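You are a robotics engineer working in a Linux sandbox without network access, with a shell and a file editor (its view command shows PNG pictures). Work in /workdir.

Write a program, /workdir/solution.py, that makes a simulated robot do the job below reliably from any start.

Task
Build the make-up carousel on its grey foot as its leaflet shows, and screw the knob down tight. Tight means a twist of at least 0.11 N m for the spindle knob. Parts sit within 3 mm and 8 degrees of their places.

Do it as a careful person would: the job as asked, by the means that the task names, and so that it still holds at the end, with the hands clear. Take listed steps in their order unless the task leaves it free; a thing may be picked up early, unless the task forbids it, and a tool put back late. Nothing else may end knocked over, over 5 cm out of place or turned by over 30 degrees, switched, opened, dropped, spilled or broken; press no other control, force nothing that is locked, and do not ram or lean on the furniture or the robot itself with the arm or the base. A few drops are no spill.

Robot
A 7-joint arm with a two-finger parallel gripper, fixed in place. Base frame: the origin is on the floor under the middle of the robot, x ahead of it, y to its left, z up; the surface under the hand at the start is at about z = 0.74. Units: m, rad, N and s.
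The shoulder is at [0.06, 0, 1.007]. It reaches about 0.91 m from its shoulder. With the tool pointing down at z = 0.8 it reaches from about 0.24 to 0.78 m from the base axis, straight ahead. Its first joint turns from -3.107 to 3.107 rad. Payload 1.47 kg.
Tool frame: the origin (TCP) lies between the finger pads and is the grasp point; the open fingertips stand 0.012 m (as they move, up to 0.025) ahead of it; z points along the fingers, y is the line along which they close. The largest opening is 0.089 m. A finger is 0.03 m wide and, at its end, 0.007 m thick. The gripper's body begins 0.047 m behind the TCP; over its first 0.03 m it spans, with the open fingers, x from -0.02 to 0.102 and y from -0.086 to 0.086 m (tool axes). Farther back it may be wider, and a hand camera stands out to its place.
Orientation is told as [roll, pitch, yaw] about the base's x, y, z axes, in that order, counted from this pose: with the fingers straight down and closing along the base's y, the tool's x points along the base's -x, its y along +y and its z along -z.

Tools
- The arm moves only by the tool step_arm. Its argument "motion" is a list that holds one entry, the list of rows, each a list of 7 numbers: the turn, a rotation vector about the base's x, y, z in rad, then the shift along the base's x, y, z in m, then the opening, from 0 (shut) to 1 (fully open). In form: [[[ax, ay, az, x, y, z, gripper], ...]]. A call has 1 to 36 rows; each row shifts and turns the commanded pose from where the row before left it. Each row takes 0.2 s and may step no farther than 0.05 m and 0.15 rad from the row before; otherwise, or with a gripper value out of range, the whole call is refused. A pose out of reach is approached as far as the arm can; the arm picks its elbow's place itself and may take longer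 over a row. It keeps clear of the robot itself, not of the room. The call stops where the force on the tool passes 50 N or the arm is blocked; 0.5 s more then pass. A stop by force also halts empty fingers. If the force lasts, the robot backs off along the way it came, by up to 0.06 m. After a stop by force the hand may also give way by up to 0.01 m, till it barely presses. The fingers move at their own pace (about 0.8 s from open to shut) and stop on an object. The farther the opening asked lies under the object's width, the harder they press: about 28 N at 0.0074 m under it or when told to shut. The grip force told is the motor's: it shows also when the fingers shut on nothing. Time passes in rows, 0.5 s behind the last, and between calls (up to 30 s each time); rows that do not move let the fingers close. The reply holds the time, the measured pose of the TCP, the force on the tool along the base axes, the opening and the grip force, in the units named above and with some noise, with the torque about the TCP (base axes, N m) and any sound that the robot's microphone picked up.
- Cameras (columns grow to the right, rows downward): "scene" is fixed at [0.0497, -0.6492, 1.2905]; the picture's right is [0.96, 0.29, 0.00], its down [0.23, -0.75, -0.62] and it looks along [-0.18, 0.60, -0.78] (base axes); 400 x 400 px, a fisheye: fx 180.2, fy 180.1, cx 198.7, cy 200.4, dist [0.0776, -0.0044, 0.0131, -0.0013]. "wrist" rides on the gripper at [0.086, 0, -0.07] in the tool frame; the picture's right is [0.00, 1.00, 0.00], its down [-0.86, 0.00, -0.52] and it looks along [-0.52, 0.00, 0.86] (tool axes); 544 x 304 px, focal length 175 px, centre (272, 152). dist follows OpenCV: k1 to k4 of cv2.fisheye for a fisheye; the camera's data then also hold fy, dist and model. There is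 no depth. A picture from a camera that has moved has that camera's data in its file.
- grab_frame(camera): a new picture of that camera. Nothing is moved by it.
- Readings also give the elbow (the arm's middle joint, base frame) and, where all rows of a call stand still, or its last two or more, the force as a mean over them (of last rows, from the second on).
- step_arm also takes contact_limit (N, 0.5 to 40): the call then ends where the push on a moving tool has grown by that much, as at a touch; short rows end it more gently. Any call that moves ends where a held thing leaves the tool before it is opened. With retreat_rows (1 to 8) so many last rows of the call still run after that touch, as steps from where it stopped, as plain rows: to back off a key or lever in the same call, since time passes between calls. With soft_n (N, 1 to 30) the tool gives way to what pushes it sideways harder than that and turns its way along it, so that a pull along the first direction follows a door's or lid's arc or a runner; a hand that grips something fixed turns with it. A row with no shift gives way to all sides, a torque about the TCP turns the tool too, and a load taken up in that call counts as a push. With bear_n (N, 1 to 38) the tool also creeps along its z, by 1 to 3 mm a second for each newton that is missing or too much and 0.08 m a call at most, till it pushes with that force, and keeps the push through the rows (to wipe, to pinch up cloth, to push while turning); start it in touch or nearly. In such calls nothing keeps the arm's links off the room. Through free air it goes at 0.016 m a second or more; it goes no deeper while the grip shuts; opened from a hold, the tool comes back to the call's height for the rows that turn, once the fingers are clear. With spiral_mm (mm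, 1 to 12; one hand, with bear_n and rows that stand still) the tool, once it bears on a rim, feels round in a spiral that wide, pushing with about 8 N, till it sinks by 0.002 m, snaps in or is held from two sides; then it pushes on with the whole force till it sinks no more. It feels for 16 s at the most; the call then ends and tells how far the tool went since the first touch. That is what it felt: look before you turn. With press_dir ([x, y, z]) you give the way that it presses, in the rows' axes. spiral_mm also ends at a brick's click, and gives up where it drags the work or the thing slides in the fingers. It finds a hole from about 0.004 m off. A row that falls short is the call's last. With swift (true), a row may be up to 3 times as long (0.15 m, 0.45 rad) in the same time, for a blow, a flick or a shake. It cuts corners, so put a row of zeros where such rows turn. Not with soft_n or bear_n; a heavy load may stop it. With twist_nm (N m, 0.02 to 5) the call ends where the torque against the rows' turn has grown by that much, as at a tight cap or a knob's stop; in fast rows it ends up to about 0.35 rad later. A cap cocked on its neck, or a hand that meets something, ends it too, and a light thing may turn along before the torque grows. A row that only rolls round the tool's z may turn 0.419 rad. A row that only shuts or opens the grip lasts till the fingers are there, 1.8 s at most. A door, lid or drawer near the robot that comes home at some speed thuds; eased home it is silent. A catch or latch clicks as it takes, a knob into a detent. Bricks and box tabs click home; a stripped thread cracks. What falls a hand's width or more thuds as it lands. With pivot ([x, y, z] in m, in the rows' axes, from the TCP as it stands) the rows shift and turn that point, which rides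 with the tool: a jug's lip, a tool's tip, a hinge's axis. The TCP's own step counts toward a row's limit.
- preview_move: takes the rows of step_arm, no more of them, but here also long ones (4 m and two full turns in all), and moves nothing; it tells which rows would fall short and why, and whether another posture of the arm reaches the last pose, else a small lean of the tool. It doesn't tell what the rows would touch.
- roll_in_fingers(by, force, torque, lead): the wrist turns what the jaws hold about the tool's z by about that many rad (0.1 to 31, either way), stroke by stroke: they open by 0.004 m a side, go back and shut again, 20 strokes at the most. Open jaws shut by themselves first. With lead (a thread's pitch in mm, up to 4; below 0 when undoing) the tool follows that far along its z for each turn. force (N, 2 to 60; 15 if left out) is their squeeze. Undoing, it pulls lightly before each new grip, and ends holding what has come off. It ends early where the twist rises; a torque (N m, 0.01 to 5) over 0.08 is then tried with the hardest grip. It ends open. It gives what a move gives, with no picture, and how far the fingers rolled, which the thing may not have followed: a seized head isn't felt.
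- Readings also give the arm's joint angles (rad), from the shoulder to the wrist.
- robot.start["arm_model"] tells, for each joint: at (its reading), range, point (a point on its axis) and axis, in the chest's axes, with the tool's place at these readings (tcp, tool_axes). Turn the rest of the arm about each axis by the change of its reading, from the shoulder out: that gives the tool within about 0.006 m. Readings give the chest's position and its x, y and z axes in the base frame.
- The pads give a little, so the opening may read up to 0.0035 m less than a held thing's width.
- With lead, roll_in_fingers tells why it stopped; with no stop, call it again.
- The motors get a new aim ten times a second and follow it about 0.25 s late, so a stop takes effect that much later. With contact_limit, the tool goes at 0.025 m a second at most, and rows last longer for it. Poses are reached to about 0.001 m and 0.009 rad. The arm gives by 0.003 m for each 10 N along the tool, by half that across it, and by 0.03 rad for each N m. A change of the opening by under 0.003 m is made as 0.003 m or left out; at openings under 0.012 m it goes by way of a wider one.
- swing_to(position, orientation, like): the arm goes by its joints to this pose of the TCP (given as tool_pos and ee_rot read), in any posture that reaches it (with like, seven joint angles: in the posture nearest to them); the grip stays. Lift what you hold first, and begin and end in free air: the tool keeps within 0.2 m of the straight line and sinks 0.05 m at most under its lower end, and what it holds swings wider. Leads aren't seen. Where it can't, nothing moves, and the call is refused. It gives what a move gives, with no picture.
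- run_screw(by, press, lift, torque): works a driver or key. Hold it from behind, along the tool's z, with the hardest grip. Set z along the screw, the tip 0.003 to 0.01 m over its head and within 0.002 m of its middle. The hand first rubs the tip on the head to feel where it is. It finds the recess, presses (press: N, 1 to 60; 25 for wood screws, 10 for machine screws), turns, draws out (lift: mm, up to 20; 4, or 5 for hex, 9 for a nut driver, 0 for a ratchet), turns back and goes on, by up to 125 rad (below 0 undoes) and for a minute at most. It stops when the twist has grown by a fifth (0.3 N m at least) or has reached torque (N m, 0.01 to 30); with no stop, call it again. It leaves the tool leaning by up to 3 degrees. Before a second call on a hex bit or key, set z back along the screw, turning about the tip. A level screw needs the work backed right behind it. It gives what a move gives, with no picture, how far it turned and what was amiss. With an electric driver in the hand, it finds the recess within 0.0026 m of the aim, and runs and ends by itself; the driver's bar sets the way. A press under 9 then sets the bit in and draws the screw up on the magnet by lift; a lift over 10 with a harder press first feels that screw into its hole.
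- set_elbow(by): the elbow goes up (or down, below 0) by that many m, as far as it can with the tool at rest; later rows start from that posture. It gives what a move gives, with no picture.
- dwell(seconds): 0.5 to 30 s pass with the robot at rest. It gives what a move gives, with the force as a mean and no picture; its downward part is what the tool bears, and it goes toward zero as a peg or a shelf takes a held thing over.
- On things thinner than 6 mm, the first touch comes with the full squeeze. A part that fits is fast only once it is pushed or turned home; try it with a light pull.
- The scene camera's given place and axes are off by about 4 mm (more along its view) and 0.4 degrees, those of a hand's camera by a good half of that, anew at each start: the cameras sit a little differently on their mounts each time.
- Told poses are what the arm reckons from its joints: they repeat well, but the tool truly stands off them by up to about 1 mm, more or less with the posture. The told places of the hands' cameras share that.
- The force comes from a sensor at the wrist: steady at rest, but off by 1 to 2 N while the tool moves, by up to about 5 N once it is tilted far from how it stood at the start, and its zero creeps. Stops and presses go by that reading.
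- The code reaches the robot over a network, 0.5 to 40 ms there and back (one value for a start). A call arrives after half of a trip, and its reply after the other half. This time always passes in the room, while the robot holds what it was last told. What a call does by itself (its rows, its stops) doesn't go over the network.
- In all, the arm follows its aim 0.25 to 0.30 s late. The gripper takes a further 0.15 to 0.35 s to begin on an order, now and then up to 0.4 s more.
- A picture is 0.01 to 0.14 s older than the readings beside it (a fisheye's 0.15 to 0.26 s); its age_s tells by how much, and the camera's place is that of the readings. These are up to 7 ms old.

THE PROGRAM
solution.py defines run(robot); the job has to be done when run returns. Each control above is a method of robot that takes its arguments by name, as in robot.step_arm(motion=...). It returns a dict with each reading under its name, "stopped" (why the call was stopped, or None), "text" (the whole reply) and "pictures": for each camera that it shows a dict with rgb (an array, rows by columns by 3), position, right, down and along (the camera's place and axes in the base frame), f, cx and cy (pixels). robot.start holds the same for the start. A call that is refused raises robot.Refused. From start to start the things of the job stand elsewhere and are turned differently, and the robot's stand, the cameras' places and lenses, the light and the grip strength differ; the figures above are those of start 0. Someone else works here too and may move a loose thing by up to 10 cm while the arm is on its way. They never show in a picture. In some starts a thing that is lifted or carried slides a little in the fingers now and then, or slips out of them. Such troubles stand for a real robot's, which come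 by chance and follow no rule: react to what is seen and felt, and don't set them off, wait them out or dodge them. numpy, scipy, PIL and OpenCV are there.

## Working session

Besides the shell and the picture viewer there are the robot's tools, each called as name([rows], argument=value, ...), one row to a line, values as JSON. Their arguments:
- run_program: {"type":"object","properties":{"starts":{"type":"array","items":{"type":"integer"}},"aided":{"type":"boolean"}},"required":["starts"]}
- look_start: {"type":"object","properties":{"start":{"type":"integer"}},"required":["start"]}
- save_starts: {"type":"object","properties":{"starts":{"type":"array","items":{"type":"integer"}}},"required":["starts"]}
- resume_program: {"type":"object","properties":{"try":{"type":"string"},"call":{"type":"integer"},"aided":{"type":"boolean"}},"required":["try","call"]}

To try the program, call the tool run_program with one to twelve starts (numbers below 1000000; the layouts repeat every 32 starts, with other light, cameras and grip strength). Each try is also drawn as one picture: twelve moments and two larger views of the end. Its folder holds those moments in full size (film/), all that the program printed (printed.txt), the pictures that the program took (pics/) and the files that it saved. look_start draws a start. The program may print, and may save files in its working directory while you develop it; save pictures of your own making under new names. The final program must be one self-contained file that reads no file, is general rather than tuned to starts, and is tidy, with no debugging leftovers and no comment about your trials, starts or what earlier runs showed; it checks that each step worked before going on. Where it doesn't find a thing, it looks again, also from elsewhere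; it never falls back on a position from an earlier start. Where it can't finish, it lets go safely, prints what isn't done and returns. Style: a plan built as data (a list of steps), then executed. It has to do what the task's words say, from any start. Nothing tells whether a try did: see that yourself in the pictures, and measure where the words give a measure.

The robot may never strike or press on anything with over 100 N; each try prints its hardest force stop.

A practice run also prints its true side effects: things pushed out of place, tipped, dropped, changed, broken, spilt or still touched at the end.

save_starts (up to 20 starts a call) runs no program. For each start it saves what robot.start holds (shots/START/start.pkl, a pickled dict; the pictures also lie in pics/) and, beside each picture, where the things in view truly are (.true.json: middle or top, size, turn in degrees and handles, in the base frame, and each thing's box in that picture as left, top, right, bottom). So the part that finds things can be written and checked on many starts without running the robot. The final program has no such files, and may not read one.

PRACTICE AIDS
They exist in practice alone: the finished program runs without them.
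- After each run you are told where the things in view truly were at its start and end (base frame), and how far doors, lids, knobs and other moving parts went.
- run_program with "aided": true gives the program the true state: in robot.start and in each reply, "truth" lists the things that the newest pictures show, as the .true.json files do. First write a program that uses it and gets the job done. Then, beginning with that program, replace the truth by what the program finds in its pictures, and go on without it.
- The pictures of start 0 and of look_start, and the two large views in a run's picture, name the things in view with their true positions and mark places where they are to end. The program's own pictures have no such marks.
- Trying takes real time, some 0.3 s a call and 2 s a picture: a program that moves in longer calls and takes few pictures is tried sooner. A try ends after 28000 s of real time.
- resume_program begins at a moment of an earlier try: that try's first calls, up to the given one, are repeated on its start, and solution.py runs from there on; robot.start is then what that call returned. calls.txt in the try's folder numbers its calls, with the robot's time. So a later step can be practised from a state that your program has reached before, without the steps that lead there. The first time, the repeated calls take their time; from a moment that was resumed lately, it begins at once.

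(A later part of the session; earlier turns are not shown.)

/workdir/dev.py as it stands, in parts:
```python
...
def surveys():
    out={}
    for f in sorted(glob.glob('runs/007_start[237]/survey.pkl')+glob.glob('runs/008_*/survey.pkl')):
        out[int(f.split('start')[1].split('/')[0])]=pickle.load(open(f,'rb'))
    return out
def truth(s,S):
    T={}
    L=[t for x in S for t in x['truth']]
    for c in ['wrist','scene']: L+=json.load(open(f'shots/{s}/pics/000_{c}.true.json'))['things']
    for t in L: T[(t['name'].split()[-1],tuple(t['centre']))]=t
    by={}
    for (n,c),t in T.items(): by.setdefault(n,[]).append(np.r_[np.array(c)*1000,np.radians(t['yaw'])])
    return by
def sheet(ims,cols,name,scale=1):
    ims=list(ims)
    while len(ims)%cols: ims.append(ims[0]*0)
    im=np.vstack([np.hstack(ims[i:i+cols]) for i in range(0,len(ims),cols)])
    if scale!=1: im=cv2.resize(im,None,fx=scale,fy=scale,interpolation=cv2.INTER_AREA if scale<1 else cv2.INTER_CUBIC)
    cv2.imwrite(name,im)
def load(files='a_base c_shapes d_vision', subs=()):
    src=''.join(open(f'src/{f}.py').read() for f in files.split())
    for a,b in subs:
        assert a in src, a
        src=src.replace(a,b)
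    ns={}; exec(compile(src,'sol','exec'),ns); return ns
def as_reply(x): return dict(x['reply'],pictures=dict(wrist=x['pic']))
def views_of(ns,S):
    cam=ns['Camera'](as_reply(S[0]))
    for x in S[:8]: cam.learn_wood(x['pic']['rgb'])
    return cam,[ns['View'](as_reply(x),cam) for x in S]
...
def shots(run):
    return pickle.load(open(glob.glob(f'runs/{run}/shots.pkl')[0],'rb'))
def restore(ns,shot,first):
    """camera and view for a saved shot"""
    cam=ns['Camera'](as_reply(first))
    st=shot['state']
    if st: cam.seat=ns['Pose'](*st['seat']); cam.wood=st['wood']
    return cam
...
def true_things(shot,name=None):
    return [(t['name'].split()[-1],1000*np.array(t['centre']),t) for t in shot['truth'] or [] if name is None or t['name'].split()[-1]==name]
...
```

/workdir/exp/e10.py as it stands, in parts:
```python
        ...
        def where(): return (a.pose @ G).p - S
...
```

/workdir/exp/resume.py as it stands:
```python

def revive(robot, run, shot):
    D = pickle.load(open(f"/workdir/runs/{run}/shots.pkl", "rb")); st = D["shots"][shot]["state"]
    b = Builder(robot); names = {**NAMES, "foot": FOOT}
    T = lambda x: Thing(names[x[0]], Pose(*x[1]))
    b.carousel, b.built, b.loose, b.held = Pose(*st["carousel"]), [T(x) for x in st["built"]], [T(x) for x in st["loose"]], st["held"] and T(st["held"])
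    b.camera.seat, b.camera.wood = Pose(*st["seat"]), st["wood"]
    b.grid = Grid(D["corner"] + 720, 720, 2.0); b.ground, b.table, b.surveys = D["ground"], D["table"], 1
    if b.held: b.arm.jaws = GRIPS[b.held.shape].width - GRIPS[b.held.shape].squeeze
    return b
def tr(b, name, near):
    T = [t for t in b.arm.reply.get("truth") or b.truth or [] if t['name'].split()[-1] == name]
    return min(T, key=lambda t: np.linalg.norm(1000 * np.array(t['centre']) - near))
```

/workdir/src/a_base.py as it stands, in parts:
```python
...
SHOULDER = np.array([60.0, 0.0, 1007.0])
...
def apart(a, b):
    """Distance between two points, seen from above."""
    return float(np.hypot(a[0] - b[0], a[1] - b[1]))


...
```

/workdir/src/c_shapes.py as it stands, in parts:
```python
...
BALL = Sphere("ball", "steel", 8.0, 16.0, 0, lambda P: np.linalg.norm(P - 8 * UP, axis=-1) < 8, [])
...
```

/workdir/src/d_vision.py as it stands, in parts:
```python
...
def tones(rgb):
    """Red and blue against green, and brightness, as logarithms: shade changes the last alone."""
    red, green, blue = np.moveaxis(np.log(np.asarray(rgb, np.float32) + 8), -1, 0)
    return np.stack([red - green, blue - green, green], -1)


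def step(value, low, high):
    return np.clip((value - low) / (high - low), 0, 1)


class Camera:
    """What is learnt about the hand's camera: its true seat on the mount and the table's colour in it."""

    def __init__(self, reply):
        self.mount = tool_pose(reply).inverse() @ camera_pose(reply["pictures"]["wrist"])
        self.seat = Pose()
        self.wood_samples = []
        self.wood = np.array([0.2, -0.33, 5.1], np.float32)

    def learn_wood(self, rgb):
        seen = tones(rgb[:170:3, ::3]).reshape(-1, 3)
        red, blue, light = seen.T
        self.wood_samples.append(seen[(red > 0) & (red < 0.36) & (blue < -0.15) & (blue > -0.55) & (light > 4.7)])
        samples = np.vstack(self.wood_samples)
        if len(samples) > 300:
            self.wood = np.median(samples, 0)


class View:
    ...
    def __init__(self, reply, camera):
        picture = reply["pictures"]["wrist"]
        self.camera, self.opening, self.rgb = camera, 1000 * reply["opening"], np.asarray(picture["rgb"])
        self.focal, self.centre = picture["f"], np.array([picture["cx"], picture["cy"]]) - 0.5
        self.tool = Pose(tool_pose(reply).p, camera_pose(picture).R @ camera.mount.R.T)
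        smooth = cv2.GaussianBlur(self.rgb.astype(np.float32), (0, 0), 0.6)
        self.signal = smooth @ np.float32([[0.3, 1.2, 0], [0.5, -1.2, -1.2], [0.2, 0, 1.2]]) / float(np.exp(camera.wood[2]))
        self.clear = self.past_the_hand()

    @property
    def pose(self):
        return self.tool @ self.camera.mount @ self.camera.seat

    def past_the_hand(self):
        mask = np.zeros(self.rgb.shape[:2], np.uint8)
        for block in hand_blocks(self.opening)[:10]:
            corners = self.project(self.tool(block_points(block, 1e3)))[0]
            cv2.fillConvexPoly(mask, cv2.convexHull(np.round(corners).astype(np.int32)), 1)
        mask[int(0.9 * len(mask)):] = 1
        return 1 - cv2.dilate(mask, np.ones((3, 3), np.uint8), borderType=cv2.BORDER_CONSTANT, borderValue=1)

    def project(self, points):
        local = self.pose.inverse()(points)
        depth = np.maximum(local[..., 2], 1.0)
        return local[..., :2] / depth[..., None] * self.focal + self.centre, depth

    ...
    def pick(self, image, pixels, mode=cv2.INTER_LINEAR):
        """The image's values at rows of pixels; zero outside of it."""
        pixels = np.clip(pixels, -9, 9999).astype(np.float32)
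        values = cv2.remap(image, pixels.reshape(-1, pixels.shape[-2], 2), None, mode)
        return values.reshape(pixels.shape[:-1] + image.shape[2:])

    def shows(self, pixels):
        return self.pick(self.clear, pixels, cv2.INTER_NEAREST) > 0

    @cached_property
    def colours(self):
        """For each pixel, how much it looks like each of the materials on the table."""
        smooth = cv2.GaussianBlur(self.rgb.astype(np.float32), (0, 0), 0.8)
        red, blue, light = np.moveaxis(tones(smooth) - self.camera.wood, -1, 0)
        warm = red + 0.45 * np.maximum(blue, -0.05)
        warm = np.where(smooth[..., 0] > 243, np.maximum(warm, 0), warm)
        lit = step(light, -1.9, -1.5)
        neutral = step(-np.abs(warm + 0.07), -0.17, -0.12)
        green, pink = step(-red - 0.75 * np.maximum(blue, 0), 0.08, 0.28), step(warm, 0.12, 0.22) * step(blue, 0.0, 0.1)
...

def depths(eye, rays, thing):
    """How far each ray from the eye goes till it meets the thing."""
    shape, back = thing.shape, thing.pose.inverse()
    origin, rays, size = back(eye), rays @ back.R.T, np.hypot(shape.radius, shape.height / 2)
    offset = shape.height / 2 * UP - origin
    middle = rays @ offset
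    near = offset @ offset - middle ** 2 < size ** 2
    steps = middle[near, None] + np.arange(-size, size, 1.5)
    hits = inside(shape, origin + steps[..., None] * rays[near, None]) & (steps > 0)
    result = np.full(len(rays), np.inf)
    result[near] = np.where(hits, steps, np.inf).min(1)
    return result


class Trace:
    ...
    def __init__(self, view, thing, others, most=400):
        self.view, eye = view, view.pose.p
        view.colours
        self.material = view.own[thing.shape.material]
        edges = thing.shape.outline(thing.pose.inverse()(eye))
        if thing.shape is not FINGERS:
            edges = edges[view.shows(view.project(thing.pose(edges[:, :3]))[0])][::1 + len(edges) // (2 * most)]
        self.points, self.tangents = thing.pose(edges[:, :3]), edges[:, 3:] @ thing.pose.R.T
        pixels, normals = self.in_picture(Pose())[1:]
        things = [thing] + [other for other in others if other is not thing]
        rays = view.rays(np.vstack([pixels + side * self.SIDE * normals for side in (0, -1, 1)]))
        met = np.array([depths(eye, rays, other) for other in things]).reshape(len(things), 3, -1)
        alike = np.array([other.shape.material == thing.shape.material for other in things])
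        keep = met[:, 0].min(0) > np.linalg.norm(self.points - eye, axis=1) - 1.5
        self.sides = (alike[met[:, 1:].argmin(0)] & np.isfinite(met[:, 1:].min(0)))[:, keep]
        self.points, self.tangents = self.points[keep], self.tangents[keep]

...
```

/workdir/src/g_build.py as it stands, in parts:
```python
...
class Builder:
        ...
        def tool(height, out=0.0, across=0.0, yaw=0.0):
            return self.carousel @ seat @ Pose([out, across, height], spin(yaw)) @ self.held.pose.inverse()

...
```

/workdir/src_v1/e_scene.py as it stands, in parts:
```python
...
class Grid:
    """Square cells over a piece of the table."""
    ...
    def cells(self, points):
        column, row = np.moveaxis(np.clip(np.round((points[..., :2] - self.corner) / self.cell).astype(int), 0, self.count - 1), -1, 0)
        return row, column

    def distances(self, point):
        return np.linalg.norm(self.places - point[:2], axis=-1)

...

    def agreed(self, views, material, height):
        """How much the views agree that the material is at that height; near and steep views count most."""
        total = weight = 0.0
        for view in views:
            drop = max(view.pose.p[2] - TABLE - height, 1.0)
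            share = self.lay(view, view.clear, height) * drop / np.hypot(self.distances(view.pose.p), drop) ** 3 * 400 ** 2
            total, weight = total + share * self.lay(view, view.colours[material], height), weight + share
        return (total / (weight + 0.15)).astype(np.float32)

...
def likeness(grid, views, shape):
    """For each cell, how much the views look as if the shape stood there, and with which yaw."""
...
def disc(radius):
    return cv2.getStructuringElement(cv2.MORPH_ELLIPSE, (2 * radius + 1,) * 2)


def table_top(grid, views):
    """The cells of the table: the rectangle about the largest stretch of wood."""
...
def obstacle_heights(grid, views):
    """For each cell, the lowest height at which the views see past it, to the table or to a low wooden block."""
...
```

View /workdir/v/a.png

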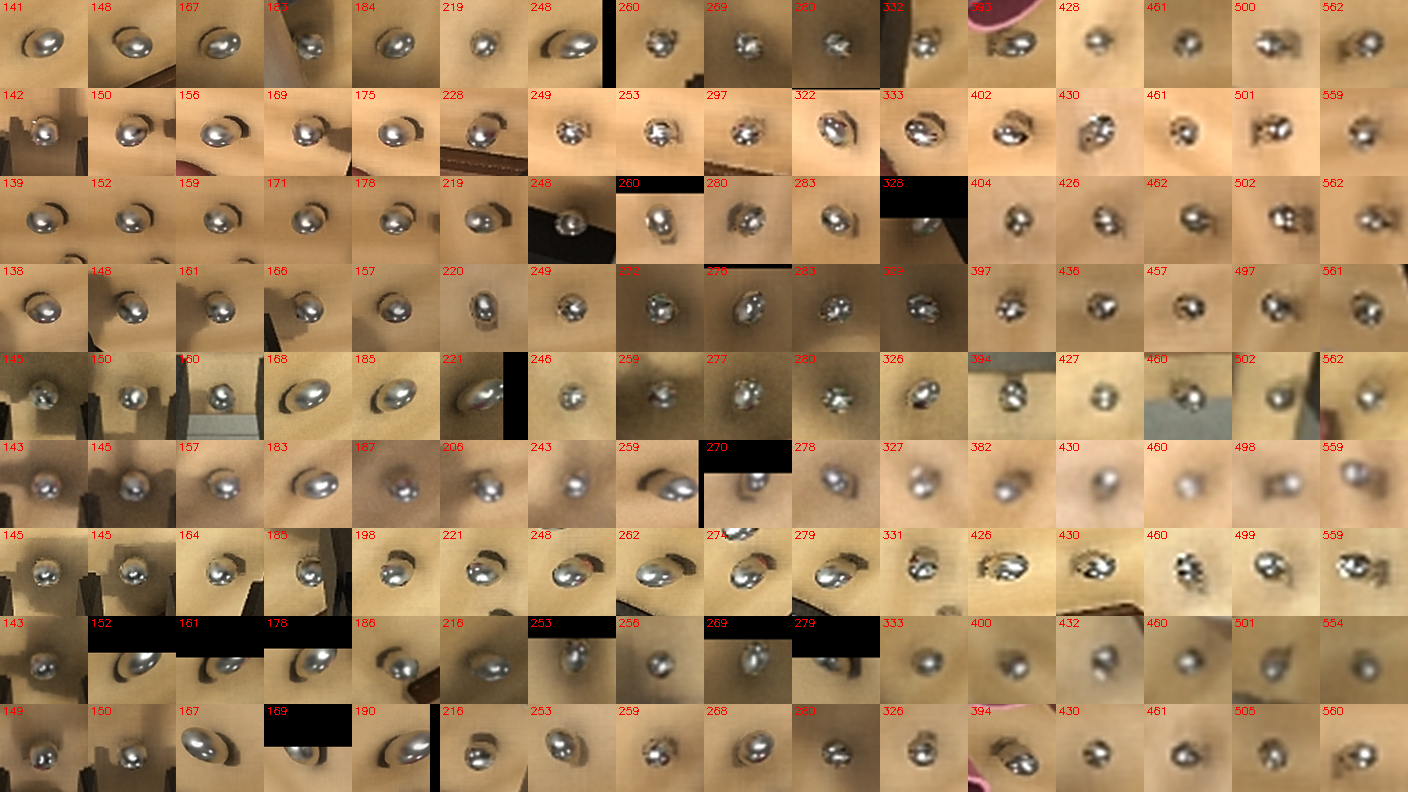

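```bash
cd /workdir && cp -r src src_v2 && python3 - <<'E'
s=open('src/d_vision.py').read()
def rep(a,b):
    global s
    assert a in s,a
    s=s.replace(a,b)
i=s.index("    @cached_property\n    def colours"); j=s.index("def depths(")
s=s[:i]+'''    def image(self, test):
        """For each pixel, how well its colour passes the test."""
        if test not in self.images:
            self.images[test] = test(Colour(self.rgb, self.camera.wood)).astype(np.float32)
        return self.images[test]

    def share(self, thing, test):
        """How well the colours where the thing should show pass the test; None where it is far off or out of view."""
        pixels = self.project(thing.pose(thing.shape.cloud))[0]
        shown = self.shows(pixels)
        if shown.mean() > 0.6 and np.linalg.norm(thing.middle - self.pose.p) < 450 + thing.shape.radius:
            return float(self.pick(self.image(test), pixels)[shown].mean())


'''+s[j:]
rep("        self.clear = self.past_the_hand()\n","        self.clear, self.images = self.past_the_hand(), {}\n")
rep("""        view.colours
        self.material = view.own[thing.shape.material]
""","""        self.material = view.image(MAY_BE[thing.shape.material])
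""")
rep('''class Camera:''','''class Colour:
    """The tones of a picture's pixels against those of the table, and tests for the materials on it."""

    def __init__(self, rgb, wood):
        smooth = cv2.GaussianBlur(rgb.astype(np.float32), (0, 0), 0.8)
        self.red, self.blue, self.light = np.moveaxis(tones(smooth) - wood, -1, 0)
        warm = self.red + 0.45 * np.maximum(self.blue, -0.05)
        self.warm = np.where(smooth[..., 0] > 243, np.maximum(warm, 0), warm)
        self.glare = step(smooth[..., 1], 225, 245) * step(self.light, 0.2, 0.3)
        self.lit = step(self.light, -1.9, -1.5)
        self.neutral = step(-np.abs(self.warm + 0.07), -0.17, -0.12)

    def wood(self):
        return step(-np.abs(self.warm), -0.11, -0.07) * step(-self.blue, -0.17, -0.11) * step(self.blue, -0.33, -0.25) * step(self.light, -1.2, -0.9)

    def brown(self):
        return step(self.warm, 0.0, 0.05) * step(-self.blue, -0.28, -0.2) * step(self.blue, -0.1, -0.02) * step(-self.light, 0.2, 0.4) * self.lit

    def green(self):
        return step(-self.red, 0.33, 0.45) * step(-self.blue, -0.36, -0.28) * self.lit

    def pink(self):
        return step(self.warm, 0.1, 0.2) * step(self.blue, 0.18, 0.28)

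    def grey(self):
        return step(self.blue, 0.14, 0.24) * step(-self.blue, -0.52, -0.44) * self.neutral * self.lit

    def white(self):
        return step(self.blue, 0.1, 0.2) * self.neutral * step(self.light, -0.15, 0.12)

    def black(self):
        return step(self.blue, 0.04, 0.14) * step(-self.warm, -0.15, -0.08) * step(-self.light, 0.25, 0.55)

    def brass(self):
        return np.maximum(step(-self.blue, 0.14, 0.3) * self.lit, self.glare)

    def steel(self):
        return 5 * np.clip(0.6 * self.blue - self.red, -0.1, 0.22)

    def greenish(self):
        return step(-self.red - 0.75 * np.maximum(self.blue, 0), 0.08, 0.28)

    def pinkish(self):
        return step(self.warm, 0.12, 0.22) * step(self.blue, 0.0, 0.1)

    def pale(self):
        return step(self.blue, 0.03, 0.13) * step(-self.blue, -0.52, -0.44) * step(self.red + 0.75 * self.blue, -0.4, -0.2) * (1 - self.pinkish())

    def dark(self):
        return np.maximum(self.pale() * step(-self.light, 0.25, 0.55), step(-self.light, 1.1, 1.5))

    def yellowish(self):
        return np.maximum(step(-self.blue, 0.12, 0.26), self.glare)


# Lenient tests, which a material passes on all its faces, also in shade.
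MAY_BE = {"green": Colour.greenish, "pink": Colour.pinkish, "pale": Colour.pale, "black": Colour.dark, "brass": Colour.yellowish, "steel": Colour.pale}


class Camera:''')
rep("Colour(self.rgb, self.camera.wood)).astype","Colour(self.rgb, self.camera.wood)).astype")
open('src/d_vision.py','w').write(s)

s=open('src/e_scene.py').read()
rep("def agreed(self, views, material, height):","def agreed(self, views, test, height):")
rep("agree that the material is at that height","agree on a colour that passes the test at that height")
rep("view.colours[material]","view.image(test)")
import re
s=re.sub(r'agreed\(views, "(\w+)"',r'agreed(views, Colour.\1',s)
s=re.sub(r'view\.colours\["(\w+)"\]',r'view.image(Colour.\1)',s)
s=re.sub(r'\("(grey|green|pink|white|black|brass|steel)",',r'(Colour.\1,',s)
rep("BALL: (Colour.steel, 8,","BALL: (Colour.steel, 11,")
open('src/e_scene.py','w').write(s)
E
cat >> dev.py <<'E'

def survey_sets(ns):
    """yields (name, views, truth dict name->list of xyz yaw)"""
    for s,S in surveys().items():
        cam,V=views_of(ns,S[:8]); ns['fit'](V,[],reaches=(7,6,5,4,3,2,1.5),camera_slack=(3,3,3,1e-6,1e-6,1e-6)) if V[0].opening>85 else None
        yield f'old{s}',V,truth(s,S)
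    for f in sorted(glob.glob('runs/0[2-9]*/shots.pkl')):
        S=pickle.load(open(f,'rb'))['shots']; ks=[k for k,x in enumerate(S) if 'survey' in x['tag']][:11]
        if len(ks)<11 or not S[ks[0]]['truth'] or f[5:8] in ('020',): continue
        cam=restore(ns,S[-1],S[0]); cam.seat=ns['Pose'](); V=[ns['View'](as_reply(S[k]),cam) for k in ks]
        ns['fit'](V,[],reaches=(7,6,5,4,3,2,1.5),camera_slack=(3,3,3,1e-6,1e-6,1e-6))
        T={}
        for k in ks:
            for n,c,t in true_things(S[k]): T[(n,tuple(np.round(c/4)))]=np.r_[c,np.radians(t['yaw'])]
        by={}
        for (n,_),x in T.items(): by.setdefault(n,[]).append(x)
        del S
        yield f[5:-10],V,by
E
cat > t14.py <<'E'
import dev,numpy as np,cv2,pickle
ns=dev.load('a_base c_shapes d_vision e_scene'); globals().update({k:v for k,v in ns.items() if not k.startswith('__')})
np.set_printoptions(suppress=True,precision=2,linewidth=200)
sets=[]
for name,V,T in dev.survey_sets(ns):
    sets.append((name,[dict(rgb=v.rgb,tool=(v.tool.p,v.tool.R),opening=v.opening,focal=v.focal,centre=v.centre) for v in V],dict(mount=(V[0].camera.mount.p,V[0].camera.mount.R),seat=(V[0].camera.seat.p,V[0].camera.seat.R),wood=V[0].camera.wood),T))
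    print(name,len(V),V[0].opening,{k:len(v) for k,v in T.items() if k in 'ball cup foot knob collar column dish deck divider'.split()})
pickle.dump(sets,open('data/surveys.pkl','wb'))
E
python3 t14.py
```

```text
old2 8 88.8 {'foot': 1, 'dish': 1, 'column': 1, 'divider': 4, 'deck': 1, 'cup': 4, 'ball': 6, 'knob': 1, 'collar': 1}
old3 8 88.8 {'foot': 1, 'dish': 1, 'column': 1, 'divider': 4, 'deck': 1, 'cup': 4, 'ball': 6}
old7 8 88.8 {'foot': 1, 'dish': 1, 'column': 1, 'divider': 4, 'deck': 1, 'cup': 4, 'ball': 6, 'collar': 1, 'knob': 1}
old0 8 88.8 {'foot': 1, 'dish': 1, 'column': 1, 'divider': 4, 'deck': 1, 'cup': 4, 'ball': 6, 'collar': 1, 'knob': 1}
old1 8 89.0 {'foot': 1, 'dish': 1, 'column': 1, 'divider': 4, 'deck': 1, 'cup': 4, 'ball': 6, 'collar': 1}
old12 8 88.8 {'foot': 1, 'dish': 1, 'column': 1, 'divider': 4, 'deck': 1, 'cup': 4, 'ball': 5, 'collar': 1, 'knob': 1}
old14 8 88.8 {'foot': 1, 'dish': 1, 'column': 1, 'divider': 4, 'deck': 1, 'cup': 4, 'ball': 6, 'collar': 1, 'knob': 1}
old18 8 88.7 {'foot': 1, 'dish': 1, 'column': 1, 'divider': 4, 'deck': 1, 'cup': 4, 'ball': 6, 'knob': 1, 'collar': 1}
old19 8 88.8 {'foot': 1, 'dish': 1, 'column': 1, 'divider': 4, 'deck': 1, 'cup': 4, 'ball': 5, 'collar': 1, 'knob': 1}
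old22 8 88.7 {'foot': 1, 'dish': 1, 'column': 1, 'divider': 4, 'deck': 1, 'cup': 4, 'ball': 6, 'collar': 1, 'knob': 1}
old25 8 88.9 {'foot': 1, 'dish': 1, 'column': 1, 'divider': 4, 'deck': 1, 'cup': 4, 'ball': 5, 'collar': 1, 'knob': 1}
old27 8 88.9 {'foot': 1, 'dish': 1, 'column': 1, 'divider': 4, 'deck': 1, 'cup': 4, 'ball': 6, 'collar': 1}
old31 8 88.8 {'foot': 1, 'dish': 1, 'column': 1, 'divider': 4, 'deck': 1, 'cup': 4, 'ball': 6, 'collar': 1}
old4 8 88.8 {'foot': 1, 'dish': 1, 'column': 1, 'divider': 4, 'deck': 1, 'cup': 4, 'ball': 6, 'collar': 1, 'knob': 1}
old8 8 88.8 {'foot': 1, 'dish': 1, 'column': 1, 'divider': 4, 'deck': 1, 'cup': 4, 'ball': 5, 'collar': 1}Traceback (most recent call last):
  File "/workdir/t14.py", line 5, in <module>
    for name,V,T in dev.survey_sets(ns):
                    ~~~~~~~~~~~~~~~^^^^
  File "/workdir/dev.py", line 78, in survey_sets
    S=pickle.load(open(f,'rb'))['shots']; ks=[k for k,x in enumerate(S) if 'survey' in x['tag']][:11]
                                                                                       ~^^^^^^^
KeyError: 'tag'
```

```bash
cd /workdir && sed -i "s/for f in sorted(glob.glob('runs\/0\[2-9\]\*\/shots.pkl')):/for f in sorted(glob.glob('runs\/02[148]*\/shots.pkl')+glob.glob('runs\/0[3-9]*\/shots.pkl')):/" dev.py && python3 t14.py | tail -10 && cat >> dev.py <<'E'

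def saved_surveys(ns,only=None):
    for name,V,C,T in pickle.load(open('data/surveys.pkl','rb')):
        if only and name not in only: continue
        cam=object.__new__(ns['Camera']); cam.mount,cam.seat,cam.wood=ns['Pose'](*C['mount']),ns['Pose'](*C['seat']),C['wood']; out=[]
        for x in V:
            tool=ns['Pose'](*x['tool']); c=tool@cam.mount
            pic=dict(rgb=x['rgb'],f=x['focal'],cx=x['centre'][0]+.5,cy=x['centre'][1]+.5,position=c.p/1000,right=c.R[:,0],down=c.R[:,1],along=c.R[:,2])
            out.append(ns['View'](dict(pictures=dict(wrist=pic),opening=x['opening']/1000,tool_pos=tool.p/1000,ee_rot=[0,0,0]),cam))
        yield name,out,T
E
cat > t15.py <<'E'
import dev,numpy as np,cv2,sys
ns=dev.load('a_base c_shapes d_vision e_scene'); globals().update({k:v for k,v in ns.items() if not k.startswith('__')})
np.set_printoptions(suppress=True,precision=2,linewidth=200)
crops=[]
for name,V,T in dev.saved_surveys(ns):
    foot=T['foot'][-1]; coarse,grid=Grid(foot,720,4.0),Grid(foot,720,2.5)
    table=table_top(coarse,V); heights=obstacle_heights(coarse,V)*cv2.erode(table,disc(2))
    allowed=(table*(cv2.erode(heights,disc(3))<200))[coarse.cells(grid.places)]*(grid.distances(SHOULDER)<930)
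    score=likeness(grid,V,BALL)[0]*allowed
    for n,r in dict(foot=76,dish=90,deck=75,cup=25,column=26,collar=20,knob=21,divider=20).items():
        for t in T.get(n,[]): score[grid.distances(t)<r]=0
    out=[]
    for k in range(9):
        i=np.unravel_index(score.argmax(),score.shape); p=grid.places[i]; d=min(apart(p,t) for t in T['ball'])
        out.append('%.2f%s'%(score[i],'(%.0f)'%d if d<9 else 'X'))
        if d>9 and score[i]>.13:
            v=min(V,key=lambda v:apart(v.pose.p,p)); u,dd=v.project(np.r_[p,750][None]); u=u[0]; h=50*175/dd[0]
            im=cv2.warpAffine(v.rgb[...,::-1],np.array([[50/h,0,50-50/h*u[0]],[0,50/h,50-50/h*u[1]]]),(100,100),flags=cv2.INTER_CUBIC); cv2.putText(im,name[-7:]+' %.2f'%score[i],(1,10),0,.35,(0,0,255)); crops.append(im)
        score[grid.distances(p)<14]=0
    print(name,len(T['ball']),*out)
dev.sheet(crops,12,'v/a.png')
E
python3 t15.py
```

```text
old8 8 88.8 {'foot': 1, 'dish': 1, 'column': 1, 'divider': 4, 'deck': 1, 'cup': 4, 'ball': 5, 'collar': 1}
021_start1 11 89.0 {'foot': 1, 'dish': 1, 'column': 1, 'divider': 4, 'deck': 1, 'cup': 4, 'ball': 6, 'collar': 1, 'knob': 1}
021_start2 11 88.8 {'foot': 1, 'dish': 1, 'column': 1, 'divider': 4, 'deck': 1, 'cup': 4, 'ball': 6, 'knob': 1, 'collar': 1}
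021_start3 11 88.8 {'foot': 1, 'dish': 1, 'column': 1, 'divider': 4, 'deck': 1, 'cup': 4, 'ball': 5}
021_start4 11 88.8 {'foot': 1, 'dish': 1, 'column': 1, 'divider': 4, 'deck': 1, 'cup': 4, 'ball': 6, 'collar': 1}
024_start1 11 89.0 {'foot': 1, 'dish': 1, 'column': 1, 'divider': 4, 'deck': 1, 'cup': 4, 'ball': 6, 'collar': 1}
028_start0 11 88.8 {'foot': 1, 'dish': 1, 'column': 1, 'divider': 4, 'deck': 1, 'cup': 4, 'ball': 6, 'collar': 1, 'knob': 1}
028_start14 11 88.8 {'foot': 1, 'dish': 1, 'column': 1, 'divider': 4, 'deck': 1, 'cup': 4, 'ball': 5, 'collar': 1, 'knob': 1}
028_start2 11 88.8 {'foot': 1, 'dish': 1, 'column': 1, 'divider': 4, 'deck': 1, 'cup': 4, 'ball': 6, 'knob': 1, 'collar': 1}
028_start27 11 88.9 {'foot': 1, 'dish': 1, 'column': 1, 'divider': 4, 'deck': 1, 'cup': 4, 'ball': 6, 'collar': 1}
old2 6 0.83(1) 0.77(1) 0.72(2) 0.50(0) 0.49(1) 0.44X 0.37(2) 0.21X 0.20X
old3 6 0.72(1) 0.70(2) 0.68(2) 0.66(3) 0.64(2) 0.60(3) 0.32X 0.15X 0.14X
old7 6 0.73(2) 0.64(3) 0.63(2) 0.62(3) 0.62(2) 0.49(4) 0.30X 0.13X 0.12X
old0 6 0.82(2) 0.81(2) 0.72(3) 0.68(2) 0.67(1) 0.60(1) 0.12X 0.11X 0.11X
old1 6 0.79(3) 0.66(3) 0.66(4) 0.62(2) 0.56(4) 0.22(3) 0.16X 0.14X 0.12X
old12 5 0.68(2) 0.63(1) 0.62(1) 0.60X 0.57(0) 0.50(2) 0.12X 0.11X 0.11X
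old14 6 0.78(2) 0.75(2) 0.71(2) 0.69(1) 0.65(2) 0.18X 0.17X 0.15X 0.13X
old18 6 0.80(3) 0.76(4) 0.71(4) 0.71(2) 0.65(2) 0.64(2) 0.15X 0.13X 0.12X
old19 5 0.68(2) 0.58(2) 0.47(1) 0.45(1) 0.42(1) 0.41X 0.23X 0.22X 0.20X
old22 6 0.85(1) 0.82(1) 0.77(2) 0.71(2) 0.68(2) 0.49(3) 0.12X 0.12X 0.11X
old25 5 0.68(2) 0.66(3) 0.65(3) 0.65(1) 0.58(2) 0.27X 0.17X 0.13X 0.13X
old27 6 0.85(2) 0.75(2) 0.66(1) 0.64(1) 0.64(0) 0.58(2) 0.14X 0.13X 0.12X
old31 6 0.68(2) 0.66(3) 0.64(3) 0.62(3) 0.62(4) 0.56(3) 0.15X 0.11X 0.11X
old4 6 0.86(2) 0.78(0) 0.72(2) 0.69(0) 0.64(3) 0.55(2) 0.15X 0.14X 0.11X
old8 5 0.88(2) 0.79(1) 0.70X 0.68(4) 0.64(2) 0.63(2) 0.23X 0.14X 0.13X
021_start1 6 0.74(3) 0.70(4) 0.64(3) 0.63(2) 0.55(4) 0.18X 0.17(3) 0.15X 0.14X
021_start2 6 0.75(1) 0.74(1) 0.66(2) 0.60(1) 0.54(0) 0.38(2) 0.25X 0.25X 0.18X
021_start3 5 0.79(1) 0.70(2) 0.67X 0.65(2) 0.63(2) 0.59(3) 0.27X 0.25X 0.18X
021_start4 6 0.85(2) 0.77(2) 0.77(0) 0.75(0) 0.68(2) 0.67(3) 0.11X 0.10X 0.10X
024_start1 6 0.79(3) 0.75(3) 0.67(4) 0.58(4) 0.42(2) 0.15X 0.14X 0.12X 0.11X
028_start0 6 0.91(2) 0.89(2) 0.76(3) 0.72(2) 0.65(1) 0.63(3) 0.13X 0.12X 0.12X
028_start14 5 0.76(2) 0.72(1) 0.72(2) 0.72(2) 0.71(2) 0.21X 0.15X 0.14X 0.13X
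028_start2 6 0.80(1) 0.79(1) 0.69(2) 0.58(1) 0.49(0) 0.46(2) 0.29X 0.21X 0.21X
028_start27 6 0.89(2) 0.83(1) 0.72(1) 0.67(0) 0.66(1) 0.58(2) 0.15X 0.13X 0.13X
```

View /workdir/v/a.png

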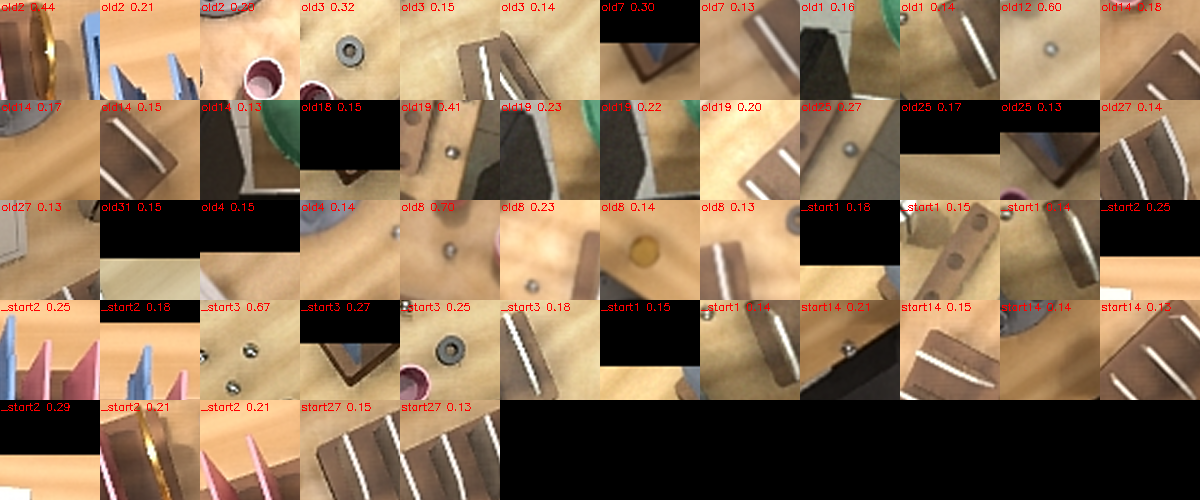

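```bash
cd /workdir; ls; wc -l src/*; cat build.sh
```

```text
build.sh
data
dev.py
e0.pkl
exp
geo.py
geo2.py
lib0.py
pics
runs
shots
solution.py
src
src_v1
src_v2
start0
summ.py
t1.py
t10.py
t11.py
t12.py
t13.py
t14.py
t15.py
t2.py
t3.py
t4.py
t5.py
t6.py
t7.py
t8.py
t9.py
v
  119 src/a_base.py
  122 src/b_arm.py
  166 src/c_shapes.py
  284 src/d_vision.py
  112 src/e_scene.py
   70 src/f_grasp.py
  537 src/g_build.py
  102 src/z_debug.py
 1512 total
#!/bin/bash
# ./build.sh [final | exp FILE]
cd /workdir
cat src/[a-y]_*.py > solution.py
[ "$1" = final ] || cat src/z_debug.py >> solution.py
[ "$1" = exp ] && cat exp/resume.py $2 >> solution.py
python -c "import solution"
```

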